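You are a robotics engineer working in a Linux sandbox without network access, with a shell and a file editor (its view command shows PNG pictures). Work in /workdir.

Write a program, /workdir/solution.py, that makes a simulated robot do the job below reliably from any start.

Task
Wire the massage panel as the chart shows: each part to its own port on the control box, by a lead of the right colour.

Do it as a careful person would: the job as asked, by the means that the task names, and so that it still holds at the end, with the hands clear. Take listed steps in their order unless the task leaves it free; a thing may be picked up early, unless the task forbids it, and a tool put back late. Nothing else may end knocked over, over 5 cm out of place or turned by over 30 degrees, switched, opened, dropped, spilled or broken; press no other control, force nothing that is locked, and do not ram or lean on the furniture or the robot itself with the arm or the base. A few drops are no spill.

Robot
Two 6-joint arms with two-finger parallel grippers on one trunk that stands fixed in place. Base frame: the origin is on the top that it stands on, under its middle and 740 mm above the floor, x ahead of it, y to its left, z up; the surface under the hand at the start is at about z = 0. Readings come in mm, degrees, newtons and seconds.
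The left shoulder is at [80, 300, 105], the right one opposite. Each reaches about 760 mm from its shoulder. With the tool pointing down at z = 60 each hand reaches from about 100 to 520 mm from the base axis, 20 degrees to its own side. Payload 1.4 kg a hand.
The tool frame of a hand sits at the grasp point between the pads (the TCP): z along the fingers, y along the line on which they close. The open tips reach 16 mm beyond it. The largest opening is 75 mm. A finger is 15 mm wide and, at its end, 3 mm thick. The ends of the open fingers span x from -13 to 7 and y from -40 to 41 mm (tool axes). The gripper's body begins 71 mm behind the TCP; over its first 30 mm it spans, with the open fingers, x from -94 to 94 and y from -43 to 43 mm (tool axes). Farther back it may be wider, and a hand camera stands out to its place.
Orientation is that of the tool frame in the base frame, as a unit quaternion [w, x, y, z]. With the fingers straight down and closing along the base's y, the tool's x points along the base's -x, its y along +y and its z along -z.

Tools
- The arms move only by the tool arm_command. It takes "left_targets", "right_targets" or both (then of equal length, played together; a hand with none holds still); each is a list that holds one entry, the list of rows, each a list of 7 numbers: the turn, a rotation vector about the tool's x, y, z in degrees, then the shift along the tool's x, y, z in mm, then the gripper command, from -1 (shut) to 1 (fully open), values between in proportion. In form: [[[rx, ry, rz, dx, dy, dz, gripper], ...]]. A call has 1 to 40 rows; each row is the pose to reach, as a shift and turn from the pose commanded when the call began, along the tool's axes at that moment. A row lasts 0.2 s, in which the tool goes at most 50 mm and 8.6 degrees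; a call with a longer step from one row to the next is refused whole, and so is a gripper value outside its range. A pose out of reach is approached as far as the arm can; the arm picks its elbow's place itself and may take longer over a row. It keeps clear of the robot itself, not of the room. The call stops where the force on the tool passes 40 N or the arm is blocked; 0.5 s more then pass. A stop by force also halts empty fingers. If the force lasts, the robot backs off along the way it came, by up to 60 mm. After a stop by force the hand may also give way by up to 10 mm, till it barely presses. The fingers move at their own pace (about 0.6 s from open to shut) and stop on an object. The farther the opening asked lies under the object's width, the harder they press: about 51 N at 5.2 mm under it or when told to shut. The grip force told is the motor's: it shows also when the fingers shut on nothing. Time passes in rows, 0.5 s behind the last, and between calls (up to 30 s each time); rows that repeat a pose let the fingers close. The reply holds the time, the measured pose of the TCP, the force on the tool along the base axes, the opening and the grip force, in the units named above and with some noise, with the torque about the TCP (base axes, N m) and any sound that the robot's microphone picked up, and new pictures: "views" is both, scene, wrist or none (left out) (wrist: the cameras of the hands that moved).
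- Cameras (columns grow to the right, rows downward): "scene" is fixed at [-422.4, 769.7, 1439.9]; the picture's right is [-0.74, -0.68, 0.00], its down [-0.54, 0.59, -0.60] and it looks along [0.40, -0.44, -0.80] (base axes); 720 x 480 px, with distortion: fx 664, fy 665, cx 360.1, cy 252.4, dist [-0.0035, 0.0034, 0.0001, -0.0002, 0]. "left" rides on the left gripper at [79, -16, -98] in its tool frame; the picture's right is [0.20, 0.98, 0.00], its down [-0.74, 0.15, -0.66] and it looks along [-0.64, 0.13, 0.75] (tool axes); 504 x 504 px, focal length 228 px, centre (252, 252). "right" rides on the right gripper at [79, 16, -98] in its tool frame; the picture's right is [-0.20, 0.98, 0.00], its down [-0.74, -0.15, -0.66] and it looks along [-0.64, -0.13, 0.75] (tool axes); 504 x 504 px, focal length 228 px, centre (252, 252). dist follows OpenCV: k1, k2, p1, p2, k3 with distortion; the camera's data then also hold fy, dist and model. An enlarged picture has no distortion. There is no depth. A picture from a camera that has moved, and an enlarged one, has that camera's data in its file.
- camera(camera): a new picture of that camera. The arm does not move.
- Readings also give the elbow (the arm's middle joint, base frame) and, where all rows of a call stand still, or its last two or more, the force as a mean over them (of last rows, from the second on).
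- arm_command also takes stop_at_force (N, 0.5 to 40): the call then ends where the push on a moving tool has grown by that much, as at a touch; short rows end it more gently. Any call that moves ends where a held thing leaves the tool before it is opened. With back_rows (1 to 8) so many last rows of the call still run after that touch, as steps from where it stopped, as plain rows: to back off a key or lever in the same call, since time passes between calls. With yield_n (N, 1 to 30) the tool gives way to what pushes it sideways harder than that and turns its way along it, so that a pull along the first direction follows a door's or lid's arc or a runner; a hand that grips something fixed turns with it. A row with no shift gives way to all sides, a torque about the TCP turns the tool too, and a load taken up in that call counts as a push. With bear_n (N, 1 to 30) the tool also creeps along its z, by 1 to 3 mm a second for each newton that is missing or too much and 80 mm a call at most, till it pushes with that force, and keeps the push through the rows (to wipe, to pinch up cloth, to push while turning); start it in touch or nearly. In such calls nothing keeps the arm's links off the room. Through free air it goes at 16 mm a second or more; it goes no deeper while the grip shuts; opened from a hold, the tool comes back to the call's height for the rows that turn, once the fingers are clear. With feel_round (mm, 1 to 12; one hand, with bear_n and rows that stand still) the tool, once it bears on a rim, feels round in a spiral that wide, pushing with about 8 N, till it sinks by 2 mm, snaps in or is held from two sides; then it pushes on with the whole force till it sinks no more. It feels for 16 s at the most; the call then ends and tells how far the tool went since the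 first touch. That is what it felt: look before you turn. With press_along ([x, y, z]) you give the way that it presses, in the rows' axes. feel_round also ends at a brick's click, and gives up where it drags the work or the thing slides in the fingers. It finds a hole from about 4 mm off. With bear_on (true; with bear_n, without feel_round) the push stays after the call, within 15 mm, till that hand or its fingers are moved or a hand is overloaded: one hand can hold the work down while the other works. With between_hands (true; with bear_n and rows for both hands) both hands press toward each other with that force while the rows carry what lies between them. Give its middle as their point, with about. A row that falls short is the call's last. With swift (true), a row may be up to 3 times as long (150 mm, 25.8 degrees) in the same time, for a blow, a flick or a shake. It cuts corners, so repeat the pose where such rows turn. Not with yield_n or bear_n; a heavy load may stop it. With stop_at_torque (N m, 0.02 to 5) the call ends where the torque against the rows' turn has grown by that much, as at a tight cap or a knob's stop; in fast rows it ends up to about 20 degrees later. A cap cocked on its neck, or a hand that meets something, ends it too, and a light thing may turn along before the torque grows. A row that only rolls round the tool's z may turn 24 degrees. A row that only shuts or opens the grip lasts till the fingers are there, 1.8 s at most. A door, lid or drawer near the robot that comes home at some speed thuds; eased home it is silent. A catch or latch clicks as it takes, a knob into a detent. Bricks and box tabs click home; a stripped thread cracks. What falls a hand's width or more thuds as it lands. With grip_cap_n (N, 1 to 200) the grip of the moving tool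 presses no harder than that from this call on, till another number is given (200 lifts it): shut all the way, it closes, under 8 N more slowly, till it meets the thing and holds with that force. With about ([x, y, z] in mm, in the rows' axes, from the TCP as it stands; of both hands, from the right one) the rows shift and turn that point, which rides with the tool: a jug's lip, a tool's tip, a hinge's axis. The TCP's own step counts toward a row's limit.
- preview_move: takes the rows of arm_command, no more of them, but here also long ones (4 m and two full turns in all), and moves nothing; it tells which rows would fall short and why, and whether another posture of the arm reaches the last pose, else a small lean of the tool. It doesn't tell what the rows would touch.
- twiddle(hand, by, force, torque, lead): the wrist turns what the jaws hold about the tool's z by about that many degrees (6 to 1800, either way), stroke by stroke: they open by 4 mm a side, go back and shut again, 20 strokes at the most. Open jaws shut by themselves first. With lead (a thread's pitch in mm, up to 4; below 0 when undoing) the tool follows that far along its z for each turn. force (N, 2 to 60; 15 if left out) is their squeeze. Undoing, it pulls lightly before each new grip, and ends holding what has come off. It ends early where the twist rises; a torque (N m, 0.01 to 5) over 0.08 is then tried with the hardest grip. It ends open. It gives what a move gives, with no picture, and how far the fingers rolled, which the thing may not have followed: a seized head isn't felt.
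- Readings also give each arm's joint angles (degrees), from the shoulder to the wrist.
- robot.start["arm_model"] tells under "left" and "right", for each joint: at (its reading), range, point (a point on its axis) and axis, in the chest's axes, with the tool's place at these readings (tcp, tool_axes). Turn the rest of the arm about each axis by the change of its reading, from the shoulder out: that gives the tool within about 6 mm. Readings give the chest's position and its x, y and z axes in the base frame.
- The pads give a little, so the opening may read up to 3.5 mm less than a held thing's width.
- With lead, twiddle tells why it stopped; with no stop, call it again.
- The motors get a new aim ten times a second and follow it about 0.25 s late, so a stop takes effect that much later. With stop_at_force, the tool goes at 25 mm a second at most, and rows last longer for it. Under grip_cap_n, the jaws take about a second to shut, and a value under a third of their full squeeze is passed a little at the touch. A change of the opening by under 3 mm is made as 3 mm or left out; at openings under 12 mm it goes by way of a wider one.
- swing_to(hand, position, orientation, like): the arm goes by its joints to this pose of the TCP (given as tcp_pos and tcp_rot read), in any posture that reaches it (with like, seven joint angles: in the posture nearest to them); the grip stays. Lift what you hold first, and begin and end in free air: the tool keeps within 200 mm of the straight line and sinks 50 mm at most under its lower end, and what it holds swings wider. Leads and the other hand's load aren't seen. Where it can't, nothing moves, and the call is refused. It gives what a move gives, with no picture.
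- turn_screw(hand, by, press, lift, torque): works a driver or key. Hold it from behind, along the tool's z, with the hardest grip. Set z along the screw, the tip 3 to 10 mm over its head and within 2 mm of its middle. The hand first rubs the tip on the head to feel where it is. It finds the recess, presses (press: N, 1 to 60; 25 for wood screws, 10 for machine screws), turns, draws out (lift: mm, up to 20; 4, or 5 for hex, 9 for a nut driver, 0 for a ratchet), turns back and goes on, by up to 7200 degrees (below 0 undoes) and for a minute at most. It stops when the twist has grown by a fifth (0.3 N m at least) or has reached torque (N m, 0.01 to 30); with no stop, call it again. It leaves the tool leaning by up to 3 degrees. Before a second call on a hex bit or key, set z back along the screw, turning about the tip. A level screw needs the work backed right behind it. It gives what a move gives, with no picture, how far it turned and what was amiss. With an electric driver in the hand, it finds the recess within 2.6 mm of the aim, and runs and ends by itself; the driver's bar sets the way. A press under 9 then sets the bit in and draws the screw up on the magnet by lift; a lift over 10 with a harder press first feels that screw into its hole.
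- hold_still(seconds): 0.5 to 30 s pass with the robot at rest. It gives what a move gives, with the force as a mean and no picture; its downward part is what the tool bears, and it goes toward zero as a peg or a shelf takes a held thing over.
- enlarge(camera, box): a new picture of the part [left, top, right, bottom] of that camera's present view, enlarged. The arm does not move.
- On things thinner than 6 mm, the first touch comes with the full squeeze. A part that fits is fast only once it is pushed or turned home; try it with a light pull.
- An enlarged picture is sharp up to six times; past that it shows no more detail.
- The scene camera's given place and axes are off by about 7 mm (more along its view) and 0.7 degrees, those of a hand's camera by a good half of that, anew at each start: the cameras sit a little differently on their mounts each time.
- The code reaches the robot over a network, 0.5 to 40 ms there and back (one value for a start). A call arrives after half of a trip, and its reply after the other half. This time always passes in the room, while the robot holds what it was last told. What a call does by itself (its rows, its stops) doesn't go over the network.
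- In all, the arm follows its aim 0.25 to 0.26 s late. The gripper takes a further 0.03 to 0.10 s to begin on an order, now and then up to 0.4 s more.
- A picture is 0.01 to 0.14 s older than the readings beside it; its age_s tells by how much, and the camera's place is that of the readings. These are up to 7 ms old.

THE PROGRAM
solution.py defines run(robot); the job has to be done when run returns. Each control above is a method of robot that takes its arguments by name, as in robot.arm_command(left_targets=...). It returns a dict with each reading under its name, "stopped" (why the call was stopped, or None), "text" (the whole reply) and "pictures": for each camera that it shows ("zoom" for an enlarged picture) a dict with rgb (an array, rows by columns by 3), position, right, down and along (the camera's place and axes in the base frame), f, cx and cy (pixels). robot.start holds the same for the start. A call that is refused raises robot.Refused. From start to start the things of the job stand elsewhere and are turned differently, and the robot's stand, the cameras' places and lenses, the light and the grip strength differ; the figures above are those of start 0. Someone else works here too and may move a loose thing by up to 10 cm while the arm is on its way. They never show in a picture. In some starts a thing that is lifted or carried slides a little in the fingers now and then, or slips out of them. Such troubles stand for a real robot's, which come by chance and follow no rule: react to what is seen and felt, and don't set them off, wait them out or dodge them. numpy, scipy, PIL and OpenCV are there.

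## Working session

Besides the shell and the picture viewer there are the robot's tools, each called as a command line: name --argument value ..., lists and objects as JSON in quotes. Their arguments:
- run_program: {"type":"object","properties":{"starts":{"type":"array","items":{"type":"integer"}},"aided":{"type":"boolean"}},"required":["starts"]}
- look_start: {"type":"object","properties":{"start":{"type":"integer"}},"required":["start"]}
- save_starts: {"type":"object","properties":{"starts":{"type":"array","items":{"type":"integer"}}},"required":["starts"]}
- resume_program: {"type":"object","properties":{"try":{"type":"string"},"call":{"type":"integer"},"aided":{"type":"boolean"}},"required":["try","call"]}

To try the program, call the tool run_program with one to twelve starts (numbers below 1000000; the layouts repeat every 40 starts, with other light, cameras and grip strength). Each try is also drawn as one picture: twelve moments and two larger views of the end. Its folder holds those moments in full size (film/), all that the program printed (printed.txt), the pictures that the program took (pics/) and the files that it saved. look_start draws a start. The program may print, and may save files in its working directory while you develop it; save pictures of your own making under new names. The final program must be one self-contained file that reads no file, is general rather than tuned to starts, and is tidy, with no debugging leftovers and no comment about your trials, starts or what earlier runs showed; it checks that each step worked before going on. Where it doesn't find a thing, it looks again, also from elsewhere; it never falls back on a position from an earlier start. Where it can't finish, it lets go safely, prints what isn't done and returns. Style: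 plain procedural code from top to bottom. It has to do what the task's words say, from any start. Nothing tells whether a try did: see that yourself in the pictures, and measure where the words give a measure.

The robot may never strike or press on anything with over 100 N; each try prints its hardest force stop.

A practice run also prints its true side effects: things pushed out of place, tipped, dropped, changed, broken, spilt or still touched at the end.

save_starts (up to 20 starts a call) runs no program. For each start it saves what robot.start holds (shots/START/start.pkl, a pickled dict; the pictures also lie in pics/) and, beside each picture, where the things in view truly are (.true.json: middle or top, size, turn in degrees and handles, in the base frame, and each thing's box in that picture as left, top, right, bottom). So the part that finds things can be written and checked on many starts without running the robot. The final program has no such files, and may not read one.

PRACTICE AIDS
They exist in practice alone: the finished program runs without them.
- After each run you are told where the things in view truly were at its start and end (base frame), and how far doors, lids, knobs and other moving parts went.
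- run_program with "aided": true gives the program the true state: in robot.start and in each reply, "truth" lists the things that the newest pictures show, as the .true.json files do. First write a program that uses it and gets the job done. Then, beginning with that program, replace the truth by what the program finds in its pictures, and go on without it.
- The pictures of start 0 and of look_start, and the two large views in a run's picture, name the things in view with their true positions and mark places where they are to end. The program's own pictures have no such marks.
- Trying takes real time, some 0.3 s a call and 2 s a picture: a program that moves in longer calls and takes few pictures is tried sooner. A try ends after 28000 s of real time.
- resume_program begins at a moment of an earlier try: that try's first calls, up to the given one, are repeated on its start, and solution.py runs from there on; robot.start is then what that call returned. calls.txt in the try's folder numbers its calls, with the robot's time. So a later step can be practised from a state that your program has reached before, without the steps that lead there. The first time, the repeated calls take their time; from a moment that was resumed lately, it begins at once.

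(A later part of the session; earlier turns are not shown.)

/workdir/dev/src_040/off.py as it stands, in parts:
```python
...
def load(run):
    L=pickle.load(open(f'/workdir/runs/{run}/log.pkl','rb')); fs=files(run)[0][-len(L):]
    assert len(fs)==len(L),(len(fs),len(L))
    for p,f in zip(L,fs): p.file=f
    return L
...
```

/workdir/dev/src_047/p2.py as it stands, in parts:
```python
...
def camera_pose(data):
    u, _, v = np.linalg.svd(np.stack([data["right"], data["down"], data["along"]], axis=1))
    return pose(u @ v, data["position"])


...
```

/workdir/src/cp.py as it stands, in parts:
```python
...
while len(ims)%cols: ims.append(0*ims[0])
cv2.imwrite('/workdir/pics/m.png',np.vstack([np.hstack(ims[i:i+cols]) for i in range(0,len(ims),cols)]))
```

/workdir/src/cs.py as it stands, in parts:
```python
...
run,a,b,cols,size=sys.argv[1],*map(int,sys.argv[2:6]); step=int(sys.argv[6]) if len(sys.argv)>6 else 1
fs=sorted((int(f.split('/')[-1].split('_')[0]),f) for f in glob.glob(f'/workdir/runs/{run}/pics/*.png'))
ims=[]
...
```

run_program --starts '[200,201,202,203,204,205,206,207,208,209,210,211]'

```text
start 200: the program ran to its end; ended at 1896 s after 1295 calls; force stops 2, the hardest at 40 N; side effects: none; picture: runs/047_start200/film.png
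truly, at the start (base frame, mm): grey lead middle [356.0, 253.0, 3.0]; grey plug middle [212.0, 253.0, 6.0], turned -90.0 degrees; grey plug middle [500.0, 253.0, 6.0], turned -90.0 degrees; grey lead middle [356.0, -187.0, 3.0]; grey plug middle [212.0, -187.0, 6.0], turned -90.0 degrees; grey plug middle [500.0, -187.0, 6.0], turned -90.0 degrees; grey lead middle [319.0, 356.0, 3.0]; grey plug middle [177.0, 330.0, 6.0], turned -80.0 degrees; grey plug middle [460.0, 381.0, 6.0], turned -80.0 degrees; grey lead middle [302.0, -302.0, 3.0]; grey plug middle [159.0, -296.0, 6.0], turned -92.0 degrees; grey plug middle [446.0, -308.0, 6.0], turned -92.0 degrees; red lead middle [356.0, 291.0, 3.0]; red plug middle [212.0, 291.0, 6.0], turned -90.0 degrees; red plug middle [500.0, 291.0, 6.0], turned -90.0 degrees; blue lead middle [382.0, -230.0, 3.0]
truly, at the end (base frame, mm): grey lead middle [408.0, 140.0, 65.0]; grey plug middle [392.0, 82.0, 48.0], turned -21.0 degrees; grey plug middle [462.0, 179.0, 48.0], turned -17.0 degrees; grey lead middle [358.0, 107.0, 68.0]; grey plug middle [393.0, 19.0, 50.0], turned 1.0 degrees; grey plug middle [302.0, 179.0, 47.0], turned 29.0 degrees; grey lead middle [414.0, -35.0, 64.0]; grey plug middle [392.0, 50.0, 47.0], turned -161.0 degrees; grey plug middle [460.0, -111.0, 48.0], turned -69.0 degrees; grey lead middle [367.0, -81.0, 69.0]; grey plug middle [391.0, -14.0, 47.0], turned -151.0 degrees; grey plug middle [300.0, -110.0, 47.0], turned 136.0 degrees; red lead middle [428.0, 21.0, 58.0]; red plug middle [355.0, -2.0, 48.0], turned -169.0 degrees; red plug middle [476.0, 34.0, 48.0], turned 167.0 degrees; blue lead middle [318.0, 78.0, 62.0]
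BATT: the plug did not go in.
BATT: the plug did not go in.
BATT: the free end can't be had.
BATT: the plug did not go in.
BATT: the plug sits badly in the fingers.
All seven parts are wired.

start 201: the program ran to its end; ended at 1196 s after 876 calls; force stops 1, the hardest at 41 N; side effects: none; picture: runs/047_start201/film.png
truly, at the start (base frame, mm): grey lead middle [356.0, 253.0, 3.0]; grey plug middle [500.0, 253.0, 6.0], turned -90.0 degrees; grey lead middle [356.0, -187.0, 3.0]; grey plug middle [212.0, -187.0, 6.0], turned -90.0 degrees; grey plug middle [500.0, -187.0, 6.0], turned -90.0 degrees; grey lead middle [439.0, 346.0, 3.0]; grey plug middle [295.0, 341.0, 6.0], turned -88.0 degrees; grey plug middle [582.0, 351.0, 6.0], turned -88.0 degrees; grey lead middle [358.0, -305.0, 3.0]; grey plug middle [223.0, -255.0, 6.0], turned -110.0 degrees; grey plug middle [493.0, -354.0, 6.0], turned -110.0 degrees; red lead middle [338.0, 290.0, 3.0]; red plug middle [194.0, 292.0, 6.0], turned -91.0 degrees; red plug middle [482.0, 288.0, 6.0], turned -91.0 degrees; blue lead middle [356.0, -225.0, 3.0]; blue plug middle [210.0, -225.0, 6.0], turned -90.0 degrees
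truly, at the end (base frame, mm): grey lead middle [406.0, 144.0, 64.0]; grey plug middle [392.0, 85.0, 47.0], turned -11.0 degrees; grey plug middle [462.0, 181.0, 47.0], turned -18.0 degrees; grey lead middle [367.0, 109.0, 77.0]; grey plug middle [391.0, 21.0, 48.0], turned -2.0 degrees; grey plug middle [302.0, 183.0, 47.0], turned 29.0 degrees; grey lead middle [433.0, -22.0, 62.0]; grey plug middle [391.0, 53.0, 47.0], turned -161.0 degrees; grey plug middle [457.0, -109.0, 48.0], turned -168.0 degrees; grey lead middle [378.0, -75.0, 81.0]; grey plug middle [390.0, -11.0, 47.0], turned -131.0 degrees; grey plug middle [298.0, -106.0, 48.0], turned 136.0 degrees; red lead middle [427.0, 20.0, 59.0]; red plug middle [354.0, 2.0, 47.0], turned -170.0 degrees; red plug middle [475.0, 35.0, 48.0], turned 166.0 degrees; blue lead middle [342.0, 85.0, 66.0]
All seven parts are wired.

start 202: the program ran to its end; ended at 1186 s after 869 calls; force stops 0; side effects: none; picture: runs/047_start202/film.png
truly, at the start (base frame, mm): grey lead middle [391.0, 288.0, 3.0]; grey plug middle [248.0, 288.0, 6.0], turned -90.0 degrees; grey plug middle [535.0, 288.0, 6.0], turned -90.0 degrees; grey lead middle [391.0, -152.0, 3.0]; grey plug middle [248.0, -152.0, 6.0], turned -90.0 degrees; grey plug middle [535.0, -152.0, 6.0], turned -90.0 degrees; grey lead middle [349.0, 375.0, 3.0]; grey plug middle [205.0, 378.0, 6.0], turned -91.0 degrees; grey plug middle [492.0, 373.0, 6.0], turned -91.0 degrees; grey lead middle [349.0, -256.0, 3.0]; grey plug middle [493.0, -254.0, 6.0], turned -89.0 degrees; red lead middle [391.0, 326.0, 3.0]; red plug middle [248.0, 326.0, 6.0], turned -90.0 degrees; red plug middle [535.0, 326.0, 6.0], turned -90.0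 degrees; blue lead middle [394.0, -196.0, 3.0]; blue plug middle [248.0, -202.0, 6.0], turned -87.0 degrees
truly, at the end (base frame, mm): grey lead middle [441.0, 173.0, 63.0]; grey plug middle [427.0, 116.0, 47.0], turned -9.0 degrees; grey plug middle [496.0, 213.0, 47.0], turned -15.0 degrees; grey lead middle [404.0, 141.0, 85.0]; grey plug middle [427.0, 52.0, 48.0], turned -20.0 degrees; grey plug middle [336.0, 213.0, 48.0], turned 30.0 degrees; grey lead middle [463.0, 6.0, 63.0]; grey plug middle [427.0, 84.0, 47.0], turned -159.0 degrees; grey plug middle [496.0, -77.0, 47.0], turned -106.0 degrees; grey lead middle [419.0, -36.0, 80.0]; grey plug middle [427.0, 20.0, 47.0], turned -80.0 degrees; grey plug middle [337.0, -76.0, 48.0], turned 137.0 degrees; red lead middle [470.0, 44.0, 53.0]; red plug middle [391.0, 32.0, 47.0], turned -169.0 degrees; red plug middle [512.0, 68.0, 48.0], turned 148.0 degrees; blue lead middle [376.0, 118.0, 67.0]
BATT: the free end can't be had.
M1: the fingers missed the plug.
All seven parts are wired.

start 203: the program ran to its end; ended at 1122 s after 786 calls; force stops 0; side effects: none; picture: runs/047_start203/film.png
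truly, at the start (base frame, mm): grey lead middle [391.0, 218.0, 3.0]; grey plug middle [248.0, 217.0, 6.0], turned -90.0 degrees; grey plug middle [535.0, 217.0, 6.0], turned -90.0 degrees; grey lead middle [391.0, -222.0, 3.0]; grey plug middle [535.0, -223.0, 6.0], turned -90.0 degrees; grey lead middle [440.0, 324.0, 3.0]; grey plug middle [300.0, 356.0, 6.0], turned -103.0 degrees; grey plug middle [580.0, 291.0, 6.0], turned -103.0 degrees; grey lead middle [373.0, -307.0, 3.0]; grey plug middle [230.0, -301.0, 6.0], turned -92.0 degrees; grey plug middle [517.0, -313.0, 6.0], turned -92.0 degrees; red lead middle [391.0, 256.0, 3.0]; red plug middle [248.0, 256.0, 6.0], turned -90.0 degrees; red plug middle [535.0, 256.0, 6.0], turned -90.0 degrees; blue lead middle [391.0, -260.0, 3.0]; blue plug middle [245.0, -261.0, 6.0], turned -90.0 degrees
truly, at the end (base frame, mm): grey lead middle [457.0, 103.0, 85.0]; grey plug middle [427.0, 46.0, 47.0], turned -19.0 degrees; grey plug middle [496.0, 143.0, 47.0], turned -15.0 degrees; grey lead middle [393.0, 70.0, 69.0]; grey plug middle [427.0, -18.0, 47.0], turned 1.0 degrees; grey plug middle [336.0, 142.0, 47.0], turned 29.0 degrees; grey lead middle [450.0, -70.0, 64.0]; grey plug middle [427.0, 13.0, 47.0], turned -161.0 degrees; grey plug middle [496.0, -147.0, 48.0], turned -87.0 degrees; grey lead middle [404.0, -118.0, 71.0]; grey plug middle [336.0, -147.0, 47.0], turned 137.0 degrees; red lead middle [464.0, -17.0, 58.0]; red plug middle [391.0, -38.0, 48.0], turned -169.0 degrees; red plug middle [511.0, -3.0, 48.0], turned 157.0 degrees; blue lead middle [375.0, 46.0, 64.0]; blue plug middle [391.0, -3.0, 45.0], turned -3.0 degrees
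All seven parts are wired.

start 204: the program ran to its end; ended at 1115 s after 803 calls; force stops 0; side effects: none; picture: runs/047_start204/film.png
truly, at the start (base frame, mm): grey lead middle [356.0, 253.0, 3.0]; grey plug middle [212.0, 253.0, 6.0], turned -90.0 degrees; grey plug middle [500.0, 253.0, 6.0], turned -90.0 degrees; grey lead middle [356.0, -187.0, 3.0]; grey plug middle [500.0, -187.0, 6.0], turned -90.0 degrees; grey lead middle [436.0, 352.0, 3.0]; grey plug middle [292.0, 356.0, 6.0], turned -89.0 degrees; grey plug middle [579.0, 352.0, 6.0], turned -85.0 degrees; grey lead middle [337.0, -269.0, 3.0]; grey plug middle [193.0, -271.0, 6.0], turned -89.0 degrees; grey plug middle [481.0, -267.0, 6.0], turned -89.0 degrees; red lead middle [323.0, 325.0, 3.0]; red plug middle [183.0, 292.0, 6.0], turned -76.0 degrees; red plug middle [462.0, 361.0, 6.0], turned -73.0 degrees; blue lead middle [367.0, -228.0, 3.0]; blue plug middle [221.0, -234.0, 6.0], turned -88.0 degrees
truly, at the end (base frame, mm): grey lead middle [412.0, 135.0, 58.0]; grey plug middle [392.0, 81.0, 47.0], turned -19.0 degrees; grey plug middle [461.0, 178.0, 47.0], turned -15.0 degrees; grey lead middle [367.0, 105.0, 79.0]; grey plug middle [392.0, 17.0, 47.0], turned -1.0 degrees; grey plug middle [301.0, 178.0, 47.0], turned 30.0 degrees; grey lead middle [414.0, -37.0, 63.0]; grey plug middle [392.0, 49.0, 47.0], turned -161.0 degrees; grey plug middle [461.0, -112.0, 48.0], turned -69.0 degrees; grey lead middle [369.0, -84.0, 73.0]; grey plug middle [392.0, -15.0, 47.0], turned -150.0 degrees; grey plug middle [301.0, -112.0, 47.0], turned 136.0 degrees; red lead middle [430.0, 12.0, 59.0]; red plug middle [356.0, -3.0, 48.0], turned -79.0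 degrees; red plug middle [476.0, 33.0, 47.0], turned 167.0 degrees; blue lead middle [341.0, 79.0, 65.0]
All seven parts are wired.

start 205: the program ran to its end; ended at 1232 s after 857 calls; force stops 0; side effects: none; picture: runs/047_start205/film.png
truly, at the start (base frame, mm): grey lead middle [356.0, 253.0, 3.0]; grey plug middle [212.0, 253.0, 6.0], turned -90.0 degrees; grey plug middle [500.0, 253.0, 6.0], turned -90.0 degrees; grey lead middle [356.0, -187.0, 3.0]; grey plug middle [212.0, -187.0, 6.0], turned -90.0 degrees; grey plug middle [500.0, -187.0, 6.0], turned -90.0 degrees; grey lead middle [356.0, 336.0, 4.0]; grey plug middle [214.0, 352.0, 6.0], turned -98.0 degrees; grey plug middle [500.0, 329.0, 6.0], turned -88.0 degrees; grey lead middle [310.0, -285.0, 3.0]; grey plug middle [166.0, -294.0, 6.0], turned -86.0 degrees; grey plug middle [453.0, -276.0, 6.0], turned -85.0 degrees; red lead middle [323.0, 323.0, 3.0]; red plug middle [189.0, 271.0, 6.0], turned -73.0 degrees; red plug middle [457.0, 370.0, 6.0], turned -79.0 degrees; blue lead middle [406.0, -254.0, 3.0]
truly, at the end (base frame, mm): grey lead middle [413.0, 138.0, 55.0]; grey plug middle [392.0, 81.0, 47.0], turned -21.0 degrees; grey plug middle [461.0, 178.0, 47.0], turned -15.0 degrees; grey lead middle [370.0, 105.0, 75.0]; grey plug middle [393.0, 17.0, 48.0], turned -2.0 degrees; grey plug middle [301.0, 178.0, 47.0], turned 30.0 degrees; grey lead middle [432.0, -26.0, 61.0]; grey plug middle [392.0, 49.0, 47.0], turned -161.0 degrees; grey plug middle [461.0, -112.0, 47.0], turned -158.0 degrees; grey lead middle [380.0, -84.0, 85.0]; grey plug middle [392.0, -15.0, 48.0], turned -140.0 degrees; grey plug middle [302.0, -112.0, 48.0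], turned 137.0 degrees; red lead middle [426.0, 18.0, 57.0]; red plug middle [355.0, -3.0, 48.0], turned -169.0 degrees; red plug middle [476.0, 33.0, 47.0], turned 167.0 degrees; blue lead middle [340.0, 81.0, 65.0]
All seven parts are wired.

start 206: the program ran to its end; ended at 1178 s after 822 calls; force stops 1, the hardest at 44 N; side effects: none; picture: runs/047_start206/film.png
truly, at the start (base frame, mm): grey lead middle [391.0, 288.0, 3.0]; grey plug middle [248.0, 288.0, 6.0], turned -90.0 degrees; grey plug middle [535.0, 288.0, 6.0], turned -90.0 degrees; grey lead middle [391.0, -152.0, 3.0]; grey plug middle [248.0, -152.0, 6.0], turned -90.0 degrees; grey plug middle [535.0, -152.0, 6.0], turned -90.0 degrees; grey lead middle [341.0, 365.0, 3.0]; grey plug middle [197.0, 363.0, 6.0], turned -89.0 degrees; grey plug middle [485.0, 367.0, 6.0], turned -89.0 degrees; grey lead middle [382.0, -259.0, 3.0]; grey plug middle [238.0, -250.0, 6.0], turned -94.0 degrees; grey plug middle [525.0, -269.0, 6.0], turned -94.0 degrees; red lead middle [391.0, 326.0, 3.0]; red plug middle [248.0, 326.0, 6.0], turned -90.0 degrees; red plug middle [535.0, 326.0, 6.0], turned -90.0 degrees; blue lead middle [391.0, -190.0, 3.0]
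truly, at the end (base frame, mm): grey lead middle [455.0, 178.0, 67.0]; grey plug middle [435.0, 122.0, 47.0], turned -17.0 degrees; grey plug middle [499.0, 223.0, 47.0], turned -3.0 degrees; grey lead middle [412.0, 144.0, 81.0]; grey plug middle [439.0, 58.0, 48.0], turned -8.0 degrees; grey plug middle [339.0, 214.0, 47.0], turned 33.0 degrees; grey lead middle [490.0, 21.0, 63.0]; grey plug middle [437.0, 90.0, 47.0], turned -156.0 degrees; grey plug middle [514.0, -67.0, 48.0], turned 157.0 degrees; grey lead middle [427.0, -28.0, 77.0]; grey plug middle [440.0, 27.0, 47.0], turned -77.0 degrees; grey plug middle [354.0, -75.0, 47.0], turned -130.0 degrees; red lead middle [478.0, 44.0, 56.0]; red plug middle [403.0, 37.0, 47.0], turned -167.0 degrees; red plug middle [521.0, 79.0, 48.0], turned 140.0 degrees; blue lead middle [384.0, 119.0, 65.0]
M2: stopped in row 13 (right hand): the force on the tool passed its limit at 44 N (the readings are from after the stop); the commanded pose is now the measured one.
All seven parts are wired.

start 207: the program ran to its end; ended at 1438 s after 1031 calls; force stops 1, the hardest at 40 N; side effects: none; picture: runs/047_start207/film.png
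truly, at the start (base frame, mm): grey lead middle [391.0, 288.0, 3.0]; grey plug middle [248.0, 288.0, 6.0], turned -90.0 degrees; grey plug middle [535.0, 288.0, 6.0], turned -90.0 degrees; grey lead middle [391.0, -152.0, 3.0]; grey plug middle [248.0, -152.0, 6.0], turned -90.0 degrees; grey plug middle [535.0, -152.0, 6.0], turned -90.0 degrees; grey lead middle [321.0, 401.0, 3.0]; grey plug middle [465.0, 406.0, 6.0], turned -88.0 degrees; grey lead middle [417.0, -242.0, 3.0]; grey plug middle [276.0, -272.0, 6.0], turned -78.0 degrees; grey plug middle [558.0, -213.0, 6.0], turned -78.0 degrees; red lead middle [391.0, 326.0, 3.0]; red plug middle [248.0, 326.0, 6.0], turned -90.0 degrees; red plug middle [535.0, 326.0, 6.0], turned -90.0 degrees; blue lead middle [391.0, -190.0, 3.0]; blue plug middle [245.0, -190.0, 6.0], turned -90.0 degrees
truly, at the end (base frame, mm): grey lead middle [437.0, 174.0, 62.0]; grey plug middle [427.0, 116.0, 47.0], turned -10.0 degrees; grey plug middle [496.0, 213.0, 47.0], turned -17.0 degrees; grey lead middle [404.0, 142.0, 80.0]; grey plug middle [427.0, 52.0, 48.0], turned -20.0 degrees; grey plug middle [336.0, 213.0, 48.0], turned 30.0 degrees; grey lead middle [467.0, 8.0, 58.0]; grey plug middle [427.0, 84.0, 48.0], turned -160.0 degrees; grey plug middle [496.0, -77.0, 48.0], turned -108.0 degrees; grey lead middle [410.0, -32.0, 76.0]; grey plug middle [427.0, 20.0, 47.0], turned -80.0 degrees; grey plug middle [336.0, -77.0, 48.0], turned -133.0 degrees; red lead middle [471.0, 46.0, 55.0]; red plug middle [391.0, 32.0, 48.0], turned -169.0 degrees; red plug middle [511.0, 68.0, 48.0], turned 147.0 degrees; blue lead middle [365.0, 116.0, 73.0]
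BATT: the free end can't be had.
BATT: the fingers missed the plug.
All seven parts are wired.

start 208: the program ran to its end; ended at 1183 s after 830 calls; force stops 0; side effects: none; picture: runs/047_start208/film.png
truly, at the start (base frame, mm): grey lead middle [356.0, 253.0, 3.0]; grey plug middle [212.0, 253.0, 6.0], turned -90.0 degrees; grey plug middle [500.0, 253.0, 6.0], turned -90.0 degrees; grey lead middle [356.0, -187.0, 3.0]; grey plug middle [212.0, -187.0, 6.0], turned -90.0 degrees; grey plug middle [500.0, -187.0, 6.0], turned -90.0 degrees; grey lead middle [449.0, 364.0, 3.0]; grey plug middle [305.0, 358.0, 6.0], turned -88.0 degrees; grey plug middle [592.0, 370.0, 6.0], turned -87.0 degrees; grey lead middle [316.0, -296.0, 3.0]; grey plug middle [174.0, -314.0, 6.0], turned -83.0 degrees; grey plug middle [459.0, -278.0, 6.0], turned -83.0 degrees; red lead middle [333.0, 329.0, 3.0]; red plug middle [194.0, 295.0, 6.0], turned -76.0 degrees; red plug middle [468.0, 377.0, 6.0], turned -66.0 degrees; blue lead middle [356.0, -225.0, 3.0]
truly, at the end (base frame, mm): grey lead middle [413.0, 135.0, 64.0]; grey plug middle [392.0, 81.0, 47.0], turned -19.0 degrees; grey plug middle [461.0, 178.0, 47.0], turned -15.0 degrees; grey lead middle [365.0, 105.0, 74.0]; grey plug middle [392.0, 17.0, 47.0], turned -1.0 degrees; grey plug middle [301.0, 178.0, 47.0], turned 30.0 degrees; grey lead middle [441.0, -24.0, 67.0]; grey plug middle [392.0, 49.0, 47.0], turned -160.0 degrees; grey plug middle [461.0, -112.0, 48.0], turned -158.0 degrees; grey lead middle [378.0, -79.0, 78.0]; grey plug middle [392.0, -15.0, 47.0], turned -140.0 degrees; grey plug middle [301.0, -112.0, 47.0], turned 137.0 degrees; red lead middle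 [427.0, 14.0, 66.0]; red plug middle [356.0, -3.0, 48.0], turned -79.0 degrees; red plug middle [476.0, 33.0, 48.0], turned 167.0 degrees; blue lead middle [343.0, 78.0, 64.0]
All seven parts are wired.

start 209: the program ran to its end; ended at 1124 s after 823 calls; force stops 0; side effects: none; picture: runs/047_start209/film.png
truly, at the start (base frame, mm): grey lead middle [391.0, 288.0, 3.0]; grey plug middle [248.0, 288.0, 6.0], turned -90.0 degrees; grey plug middle [535.0, 288.0, 6.0], turned -90.0 degrees; grey lead middle [391.0, -152.0, 3.0]; grey plug middle [248.0, -152.0, 6.0], turned -90.0 degrees; grey plug middle [535.0, -152.0, 6.0], turned -90.0 degrees; grey lead middle [388.0, 384.0, 3.0]; grey plug middle [244.0, 389.0, 6.0], turned -92.0 degrees; grey plug middle [531.0, 379.0, 6.0], turned -92.0 degrees; grey lead middle [341.0, -247.0, 3.0]; grey plug middle [202.0, -212.0, 6.0], turned -104.0 degrees; grey plug middle [481.0, -282.0, 6.0], turned -104.0 degrees; red lead middle [391.0, 326.0, 3.0]; red plug middle [248.0, 326.0, 6.0], turned -90.0 degrees; red plug middle [535.0, 326.0, 6.0], turned -90.0 degrees; blue lead middle [406.0, -205.0, 3.0]
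truly, at the end (base frame, mm): grey lead middle [439.0, 174.0, 64.0]; grey plug middle [424.0, 118.0, 47.0], turned -9.0 degrees; grey plug middle [495.0, 214.0, 47.0], turned -16.0 degrees; grey lead middle [402.0, 143.0, 83.0]; grey plug middle [423.0, 54.0, 48.0], turned -31.0 degrees; grey plug middle [335.0, 216.0, 48.0], turned 29.0 degrees; grey lead middle [463.0, 12.0, 56.0]; grey plug middle [424.0, 86.0, 47.0], turned -160.0 degrees; grey plug middle [490.0, -76.0, 48.0], turned -109.0 degrees; grey lead middle [404.0, -31.0, 76.0]; grey plug middle [423.0, 22.0, 47.0], turned -81.0 degrees; grey plug middle [330.0, -75.0, 48.0], turned -133.0 degrees; red lead middle [464.0, 46.0, 54.0]; red plug middle [387.0, 34.0, 48.0], turned -169.0 degrees; red plug middle [508.0, 69.0, 48.0], turned 147.0 degrees; blue lead middle [374.0, 117.0, 65.0]
All seven parts are wired.

start 210: the program ran to its end; ended at 1244 s after 869 calls; force stops 0; side effects: none; picture: runs/047_start210/film.png
truly, at the start (base frame, mm): grey lead middle [356.0, 253.0, 3.0]; grey plug middle [212.0, 253.0, 6.0], turned -90.0 degrees; grey plug middle [500.0, 253.0, 6.0], turned -90.0 degrees; grey lead middle [356.0, -187.0, 3.0]; grey plug middle [212.0, -187.0, 6.0], turned -90.0 degrees; grey plug middle [500.0, -187.0, 6.0], turned -90.0 degrees; grey lead middle [313.0, 372.0, 3.0]; grey plug middle [170.0, 366.0, 6.0], turned -88.0 degrees; grey plug middle [457.0, 377.0, 6.0], turned -88.0 degrees; grey lead middle [299.0, -296.0, 3.0]; grey plug middle [158.0, -267.0, 6.0], turned -102.0 degrees; grey plug middle [440.0, -326.0, 6.0], turned -102.0 degrees; red lead middle [345.0, 290.0, 3.0]; red plug middle [202.0, 282.0, 6.0], turned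 -87.0 degrees; red plug middle [489.0, 297.0, 6.0], turned -87.0 degrees; blue lead middle [343.0, -224.0, 3.0]
truly, at the end (base frame, mm): grey lead middle [411.0, 137.0, 61.0]; grey plug middle [392.0, 81.0, 47.0], turned -21.0 degrees; grey plug middle [461.0, 178.0, 47.0], turned -17.0 degrees; grey lead middle [368.0, 104.0, 77.0]; grey plug middle [392.0, 17.0, 47.0], turned -1.0 degrees; grey plug middle [301.0, 178.0, 47.0], turned 29.0 degrees; grey lead middle [431.0, -34.0, 51.0]; grey plug middle [392.0, 49.0, 47.0], turned -161.0 degrees; grey plug middle [461.0, -112.0, 48.0], turned -68.0 degrees; grey lead middle [379.0, -82.0, 85.0]; grey plug middle [392.0, -15.0, 47.0], turned -149.0 degrees; grey plug middle [302.0, -112.0, 48.0], turned 136.0 degrees; red lead middle [428.0, 14.0, 57.0]; red plug middle [355.0, -3.0, 48.0], turned -169.0 degrees; red plug middle [476.0, 33.0, 48.0], turned 167.0 degrees; blue lead middle [319.0, 80.0, 69.0]
All seven parts are wired.

start 211: the program ran to its end; ended at 1086 s after 785 calls; force stops 0; side effects: none; picture: runs/047_start211/film.png
truly, at the start (base frame, mm): grey lead middle [356.0, 253.0, 3.0]; grey plug middle [212.0, 253.0, 6.0], turned -90.0 degrees; grey plug middle [500.0, 253.0, 6.0], turned -90.0 degrees; grey lead middle [356.0, -187.0, 3.0]; grey plug middle [212.0, -187.0, 6.0], turned -90.0 degrees; grey plug middle [500.0, -187.0, 6.0], turned -90.0 degrees; grey lead middle [386.0, 364.0, 3.0]; grey plug middle [244.0, 341.0, 6.0], turned -81.0 degrees; grey plug middle [528.0, 386.0, 6.0], turned -81.0 degrees; grey lead middle [341.0, -308.0, 3.0]; grey plug middle [205.0, -260.0, 6.0], turned -110.0 degrees; grey plug middle [476.0, -357.0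, 6.0], turned -110.0 degrees; red lead middle [356.0, 291.0, 3.0]; red plug middle [212.0, 291.0, 6.0], turned -90.0 degrees; red plug middle [500.0, 291.0, 6.0], turned -90.0 degrees; blue lead middle [342.0, -221.0, 3.0]
truly, at the end (base frame, mm): grey lead middle [410.0, 139.0, 72.0]; grey plug middle [392.0, 81.0, 48.0], turned -20.0 degrees; grey plug middle [461.0, 178.0, 47.0], turned -17.0 degrees; grey lead middle [367.0, 105.0, 78.0]; grey plug middle [392.0, 17.0, 47.0], turned -1.0 degrees; grey plug middle [301.0, 178.0, 48.0], turned 30.0 degrees; grey lead middle [434.0, -25.0, 61.0]; grey plug middle [392.0, 49.0, 48.0], turned -160.0 degrees; grey plug middle [461.0, -112.0, 47.0], turned -158.0 degrees; grey lead middle [379.0, -83.0, 87.0]; grey plug middle [392.0, -15.0, 48.0], turned -150.0 degrees; grey plug middle [301.0, -112.0, 47.0], turned 137.0 degrees; red lead middle [427.0, 16.0, 57.0]; red plug middle [356.0, -3.0, 47.0], turned -170.0 degrees; red plug middle [476.0, 33.0, 48.0], turned 167.0 degrees; blue lead middle [317.0, 69.0, 66.0]
All seven parts are wired.
```

```bash
cd /workdir/runs/047_start200; ls; ls film; ls pics | wc -l; ls pics | tail -4; grep -n -i "stop\|snap" calls.txt | head; head -3 calls.txt
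```

```text
calls.txt
film
film.png
pics
printed.txt
solution.py
00_0s.png
01_48s.png
02_102s.png
03_187s.png
04_295s.png
05_453s.png
06_658s.png
07_817s.png
08_1010s.png
09_1313s.png
10_1617s.png
11_1896s.png
672
994_left.json
994_left.png
998_zoom.json
998_zoom.png
1 2.6 s arm_command
2 5.5 s arm_command
3 5.5 s camera
```

View /workdir/runs/047_start200/film.png

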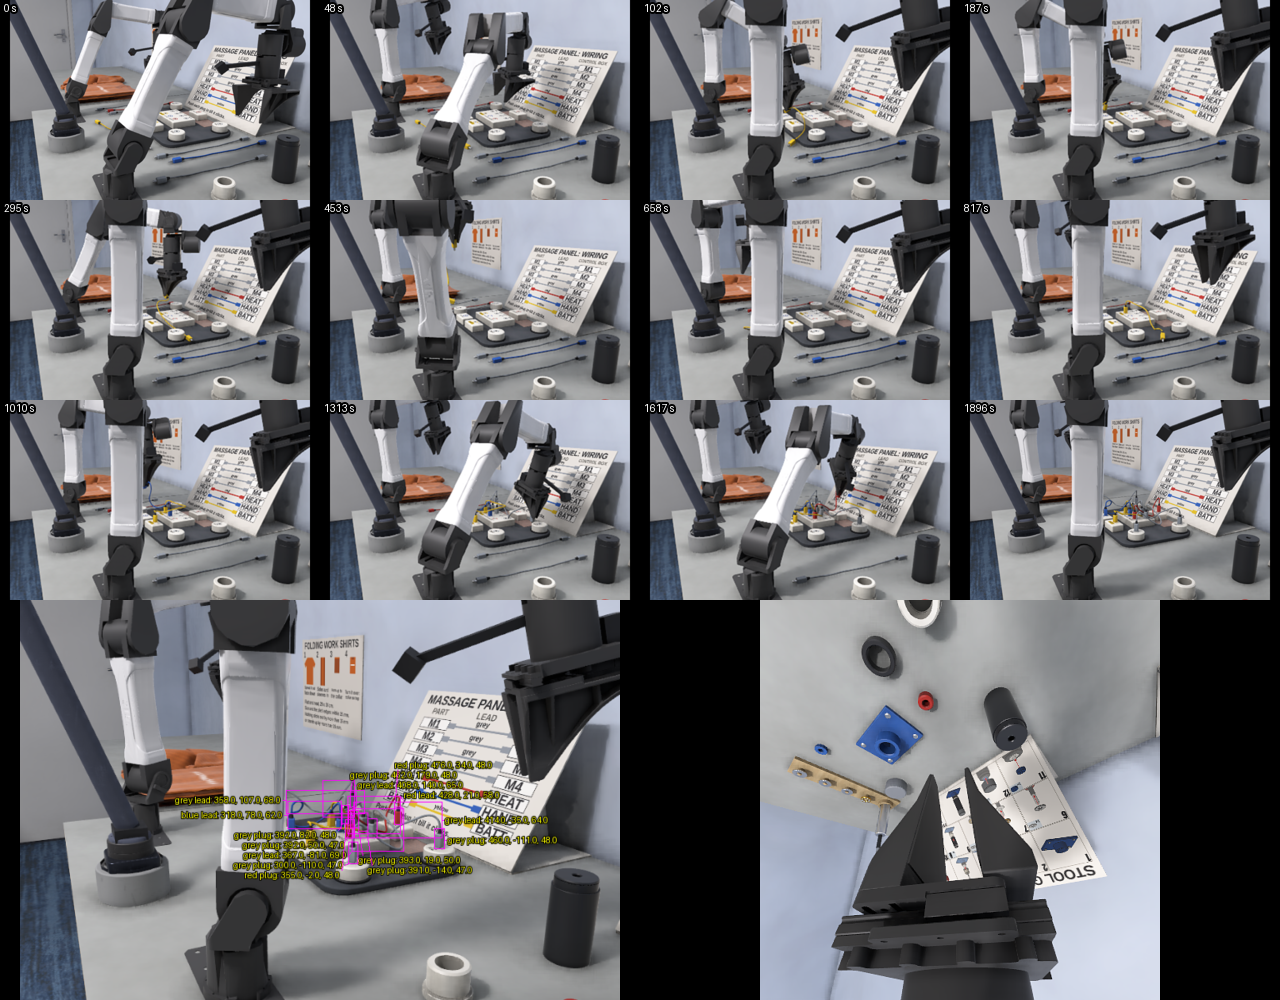

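```bash
cd /workdir/runs/047_start200; cat pics/998_zoom.json | head -c 600; echo; cat > /workdir/src/near.py <<'E'
import sys,glob,json,cv2,numpy as np
# near.py RUN x y z maxdist from to : pictures that show a base-frame point from close by
run=sys.argv[1]; P=np.array(list(map(float,sys.argv[2:5]))); far=float(sys.argv[5]); a,b=map(int,sys.argv[6:8]); ims=[]
for f in sorted(glob.glob(f'/workdir/runs/{run}/pics/*.png'),key=lambda f:int(f.split('/')[-1].split('_')[0])):
    n=int(f.split('/')[-1].split('_')[0])
    if not a<=n<=b or 'scene' in f: continue
    j=json.load(open(f[:-3]+'json')); d=P-j['position']; z=d@j['along']
    if z<20 or np.linalg.norm(d)>far: continue
    u,v=j['cx']+j['f']*(d@j['right'])/z,j['cy']+j['f']*(d@j['down'])/z
    if not(0<u<504 and 0<v<504): continue
    h=int(45*j['f']/z); im=cv2.getRectSubPix(cv2.imread(f),(2*h,2*h),(u,v)); im=cv2.resize(im,(300,300),interpolation=cv2.INTER_CUBIC); cv2.putText(im,str(n),(3,14),0,.5,(0,255,255),1); ims.append(im)
print(len(ims)); ims=ims[:25]
while len(ims)%5: ims.append(0*ims[0])
cv2.imwrite('/workdir/pics/m.png',np.vstack([np.hstack(ims[i:i+5]) for i in range(0,len(ims),5)]))
E
awk '$2>1400 && $2<1410' calls.txt | head -2; python3 /workdir/src/near.py 047_start200 392 17 42 175 1000 1300
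```

```text
{"position": [93.2, -247.0, 262.9], "right": [-0.0264, 0.9961, 0.0848], "down": [0.661, -0.0462, 0.7489], "along": [0.7498, 0.0759, -0.6572], "f": 318.7, "cx": 284.2, "cy": 352.8, "age_s": 0.052}
968 1403.4 s arm_command
969 1404.7 s arm_command
5
```

View /workdir/pics/m.png

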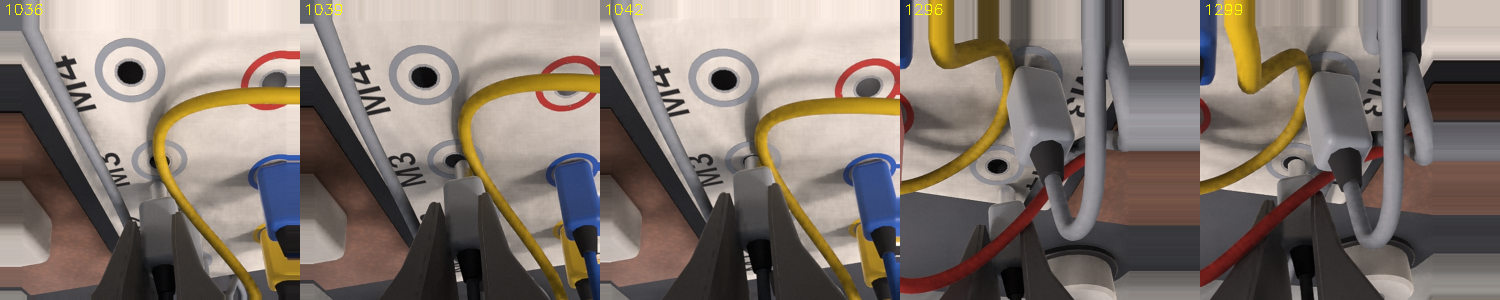

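```bash
cd /workdir/runs/047_start200; cat > /workdir/src/seq.py <<'E'
import sys,glob,cv2,numpy as np
# seq.py RUN cols size from to [step]
run=sys.argv[1]; cols,size,a,b=map(int,sys.argv[2:6]); ims=[]
for f in sorted(glob.glob(f'/workdir/runs/{run}/pics/*.png'),key=lambda f:int(f.split('/')[-1].split('_')[0])):
    n=int(f.split('/')[-1].split('_')[0])
    if a<=n<=b and 'scene' not in f:
        im=cv2.resize(cv2.imread(f),(size,size),interpolation=cv2.INTER_AREA); im=(255*(im/255)**.8).astype('u1'); cv2.putText(im,str(n),(3,14),0,.5,(0,255,255),1); ims.append(im)
print(len(ims))
while len(ims)%cols: ims.append(0*ims[0])
cv2.imwrite('/workdir/pics/m.png',np.vstack([np.hstack(ims[i:i+cols]) for i in range(0,len(ims),cols)]))
E
mv /workdir/src/seq.py /workdir/src/sq.py; python3 /workdir/src/sq.py 047_start200 8 200 60 260
```

```text
55
```

View /workdir/pics/m.png

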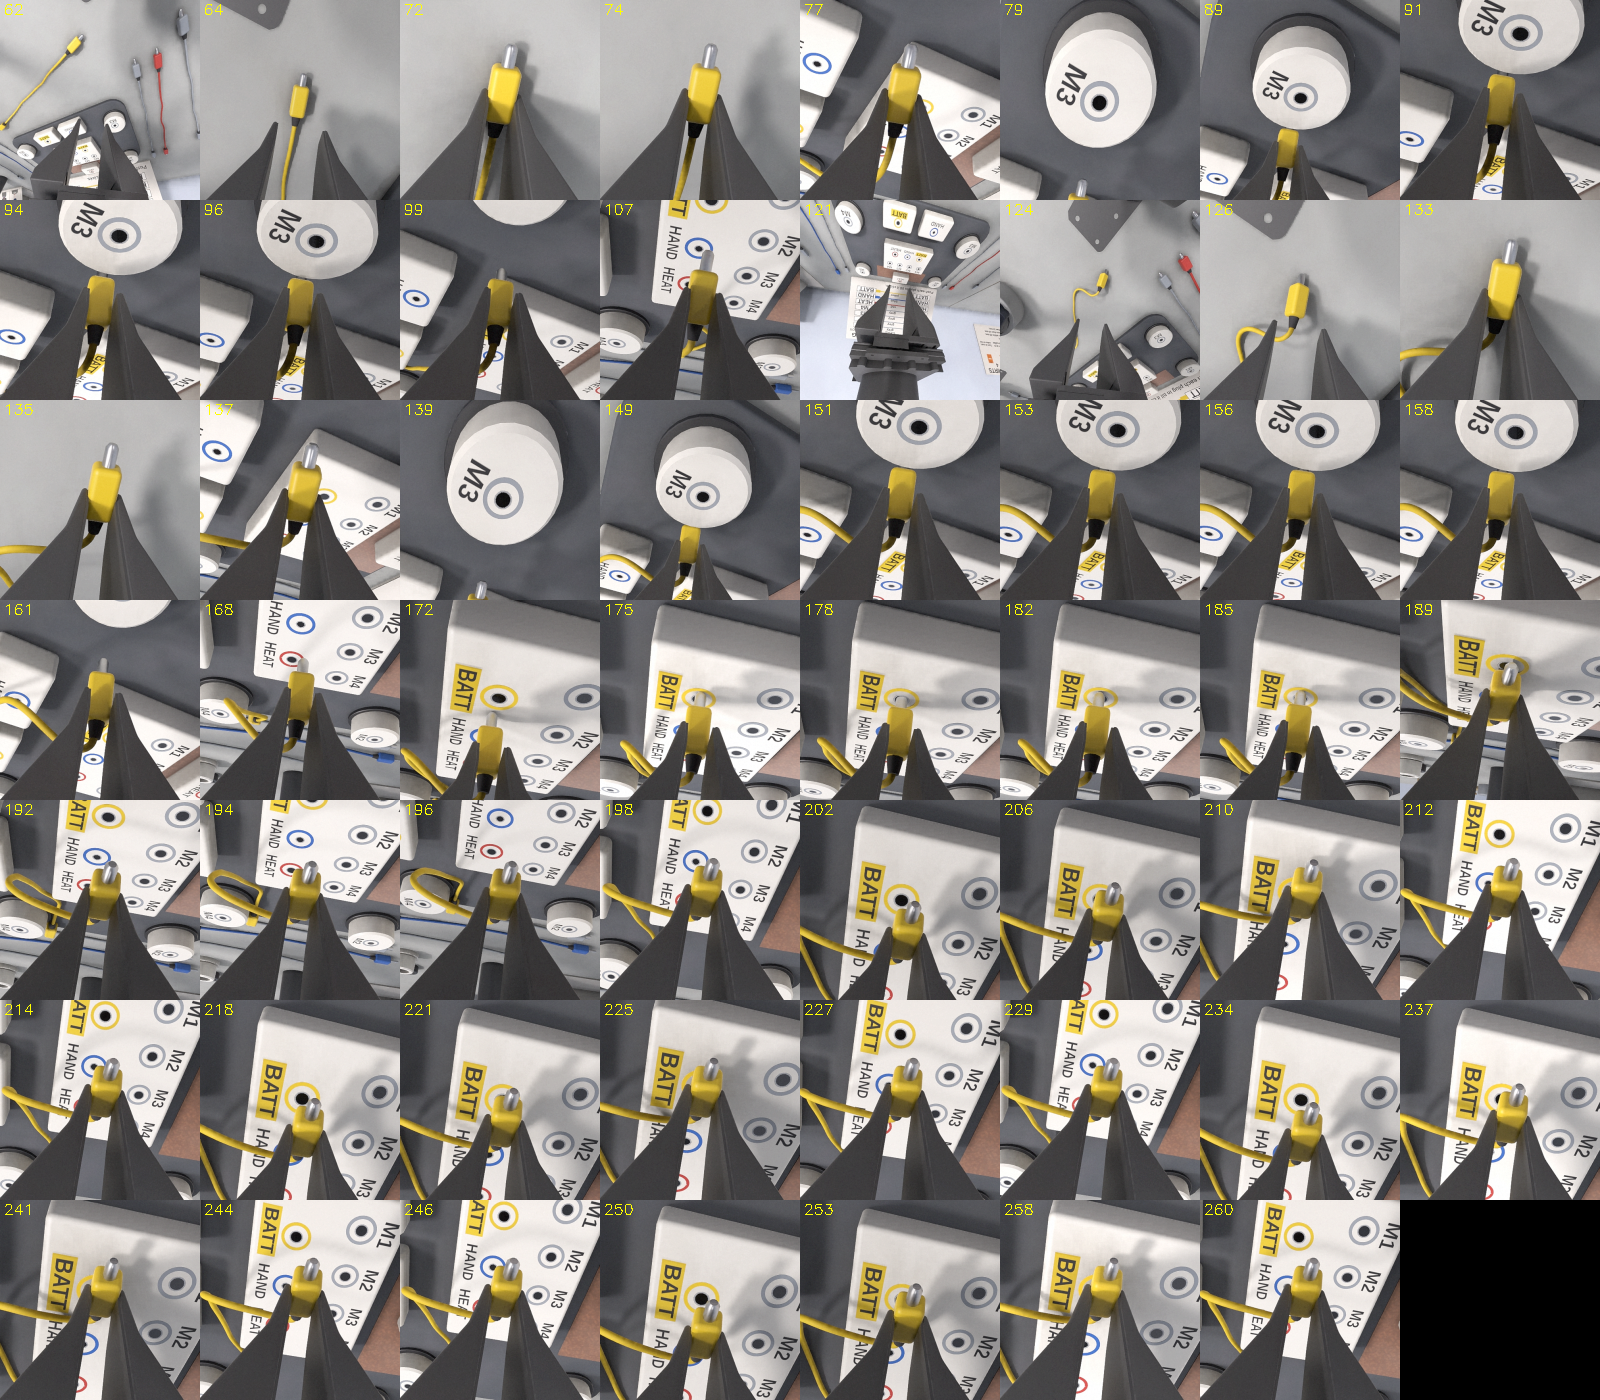

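```bash
cd /workdir/runs/047_start200/pics; ls | sort -n | tail -6 | tr '\n' ' '; python3 - <<'E'
import cv2,numpy as np,glob
fs=[glob.glob(f'{n}_*.png')[0] for n in (1042,1296,1299)]
cv2.imwrite('/workdir/pics/m.png',np.hstack([cv2.imread(f) for f in fs]))
E
cd /workdir/src; cat z.py; python3 z.py $(cd ../runs; ls -d 03[4-9]_* 041_*) 2>&1 | tail -12
```

```text
1351_zoom.json 1351_zoom.png 1354_zoom.json 1354_zoom.png 1363_left.json 1363_left.png exec(open('/workdir/src/off.py').read())
for run in sys.argv[1:]:
    L=load(run); last={}; C=L[3].error[6:9]*[1,1,0]
    for p in L:
        for t in p.truth:
            if 46<t['centre'][2]<54 and t.get('tilt',90)<12:
                s=min(SOCKETS,key=lambda s:span(s,t['centre']+C)); k=tuple(s[:2].astype(int)); z=t['centre'][2]
                if span(s,t['centre']+C)<14 and p.tag!='insert':
                    if z>=49 and last.get(k)!=z or last.get(k,0)>=49 and z<49: print(run,p.call,p.tag,k,t['name'],last.get(k),'->',z,t['tilt'])
                    last[k]=z
036_start1 809 look_for (np.int64(11), np.int64(-48)) grey plug None -> 49.0 3
036_start103 365 look_at_panel (np.int64(80), np.int64(145)) grey plug None -> 50.0 4
037_start6 760 look_for (np.int64(11), np.int64(-48)) grey plug None -> 50.0 3
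```

View /workdir/pics/m.png

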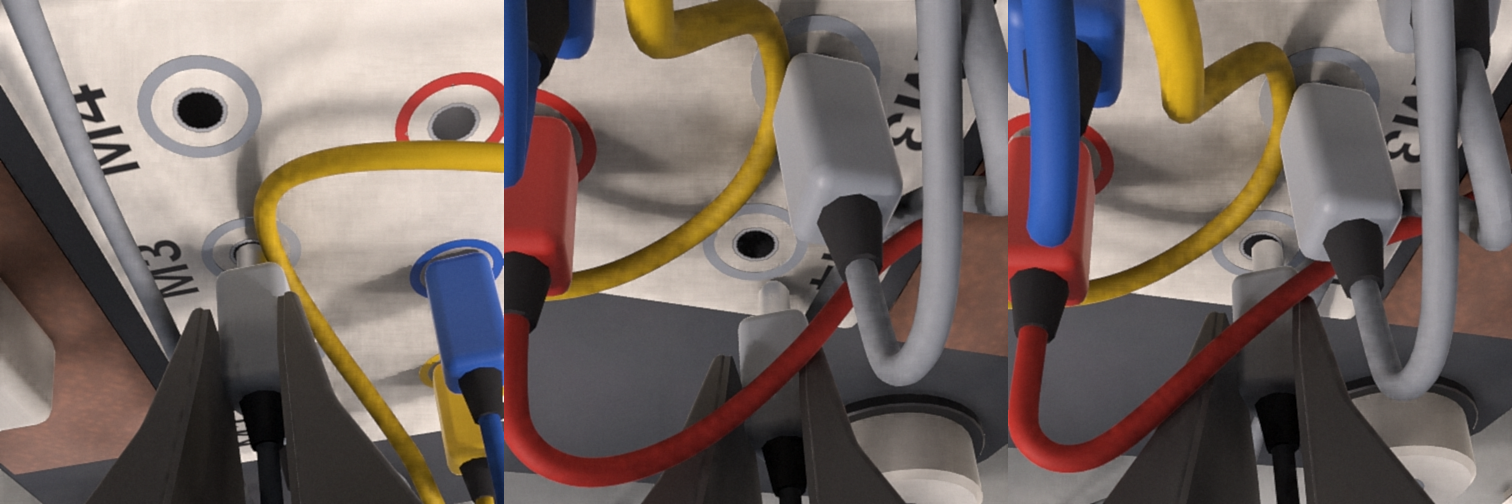

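```bash
cd /workdir/src; cat > q12.py <<'E'
import glob,re,numpy as np
R=[]
for f in sorted(glob.glob('/workdir/runs/03[6-9]_*/notes.txt')+glob.glob('/workdir/runs/041_*/notes.txt')):
    for l in open(f):
        if '=====' in l: st=' '.join(l.split()[2:4])
        m=re.search(r'hop (\d) aim .* tip \((\S+) (\S+) (\S+)\)',l)
        if m:
            z=float(m[4])
            if m[1]=='0': fl=z
        m=re.search(r'feel \(\S+ \S+ (\S+)\) \[\S+ \S+ (\S+)\] (\w+)',l)
        if m: d,F,c=float(m[1]),float(m[2]),m[3]
        m=re.search(r'eased \(\S+ \S+ (\S+)\) \[\S+ \S+ (\S+)\]',l)
        if m and c=='True': R.append((fl-z-float(m[1]),fl-z-d,F,float(m[2]),-(z+float(m[1])),f.split('/')[3],st,l.split()[0]))
G=[r for r in R if not r[6].startswith('HAND')]
a=np.array([r[:5] for r in G]); print(len(a)); print(np.percentile(a,[1,5,25,50,75,95],axis=0).round(1))
for r in sorted(G)[:16]: print('%.1f %.1f F %.0f %.0f abs %.1f'%r[:5],*r[5:])
print()
for r in G:
    if (r[5],r[6]) in (('036_start1','M4 0'),('036_start103','M1 1'),('037_start6','M4 0')): print('%.1f %.1f F %.0f %.0f abs %.1f'%r[:5],*r[5:])
E
python3 q12.py
```

```text
688
[[ 7.3 11.  23.2  0.5  4.7]
 [ 7.9 11.6 23.8  2.1  6. ]
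 [ 8.6 12.5 24.5  4.4  7.4]
 [ 9.1 13.1 25.1  5.4  8.3]
 [ 9.7 13.8 25.7  6.4  9.3]
 [10.6 15.1 26.8  8.  11.6]]
6.0 9.9 F 26 4 abs 4.6 037_start26 M3 1 598
6.4 16.7 F 31 9 abs 6.7 037_start6 M2 1 478
6.5 9.9 F 25 6 abs 6.1 038_start21 M3 1 577
6.5 9.9 F 23 5 abs 4.8 036_start40 M3 1 591
6.7 11.0 F 26 6 abs 7.1 038_start11 M3 1 604
6.8 11.2 F 27 2 abs 7.2 039_start10 M3 1 581
7.3 13.4 F 27 2 abs 5.9 041_start39 BATT 1 151
7.3 11.6 F 24 7 abs 4.7 041_start37 M4 1 780
7.4 11.3 F 26 5 abs 6.0 037_start63 M4 1 791
7.4 11.7 F 23 6 abs 4.9 041_start110 M4 1 798
7.5 12.2 F 26 1 abs 6.6 036_start13 M4 1 784
7.5 12.6 F 24 3 abs 4.7 036_start16 M2 0 412
7.5 12.6 F 27 1 abs 6.9 039_start109 M4 1 837
7.6 11.4 F 23 7 abs 4.3 039_start14 M4 1 784
7.6 12.4 F 25 4 abs 6.9 039_start45 M4 1 846
7.6 13.0 F 24 1 abs 5.1 039_start104 M4 1 814

8.9 17.4 F 30 10 abs 7.8 036_start1 M4 0 803
9.2 13.0 F 23 6 abs 7.0 036_start103 M1 1 359
8.3 19.4 F 30 11 abs 7.8 037_start6 M4 0 754
```

```bash
cd /workdir/src; cat > ends.py <<'E'
import sys,glob,cv2,numpy as np
ims=[]
for run in sys.argv[2:]:
    f=max((f for f in glob.glob(f'/workdir/runs/{run}/pics/*.png') if f.endswith(('left.png','right.png'))),key=lambda f:int(f.split('/')[-1].split('_')[0]))
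    im=cv2.imread(f)[0:290,40:460]; im=cv2.resize(im,(630,435),interpolation=cv2.INTER_CUBIC); im=(255*(im/255)**.8).astype('u1'); cv2.putText(im,run[9:],(3,18),0,.7,(0,0,255),2); ims.append(im)
cols=int(sys.argv[1])
while len(ims)%cols: ims.append(0*ims[0])
cv2.imwrite('/workdir/pics/m.png',np.vstack([np.hstack(ims[i:i+cols]) for i in range(0,len(ims),cols)]))
E
python3 ends.py 3 $(cd ../runs; ls -d 047_*)
```

```text
(no output)
```

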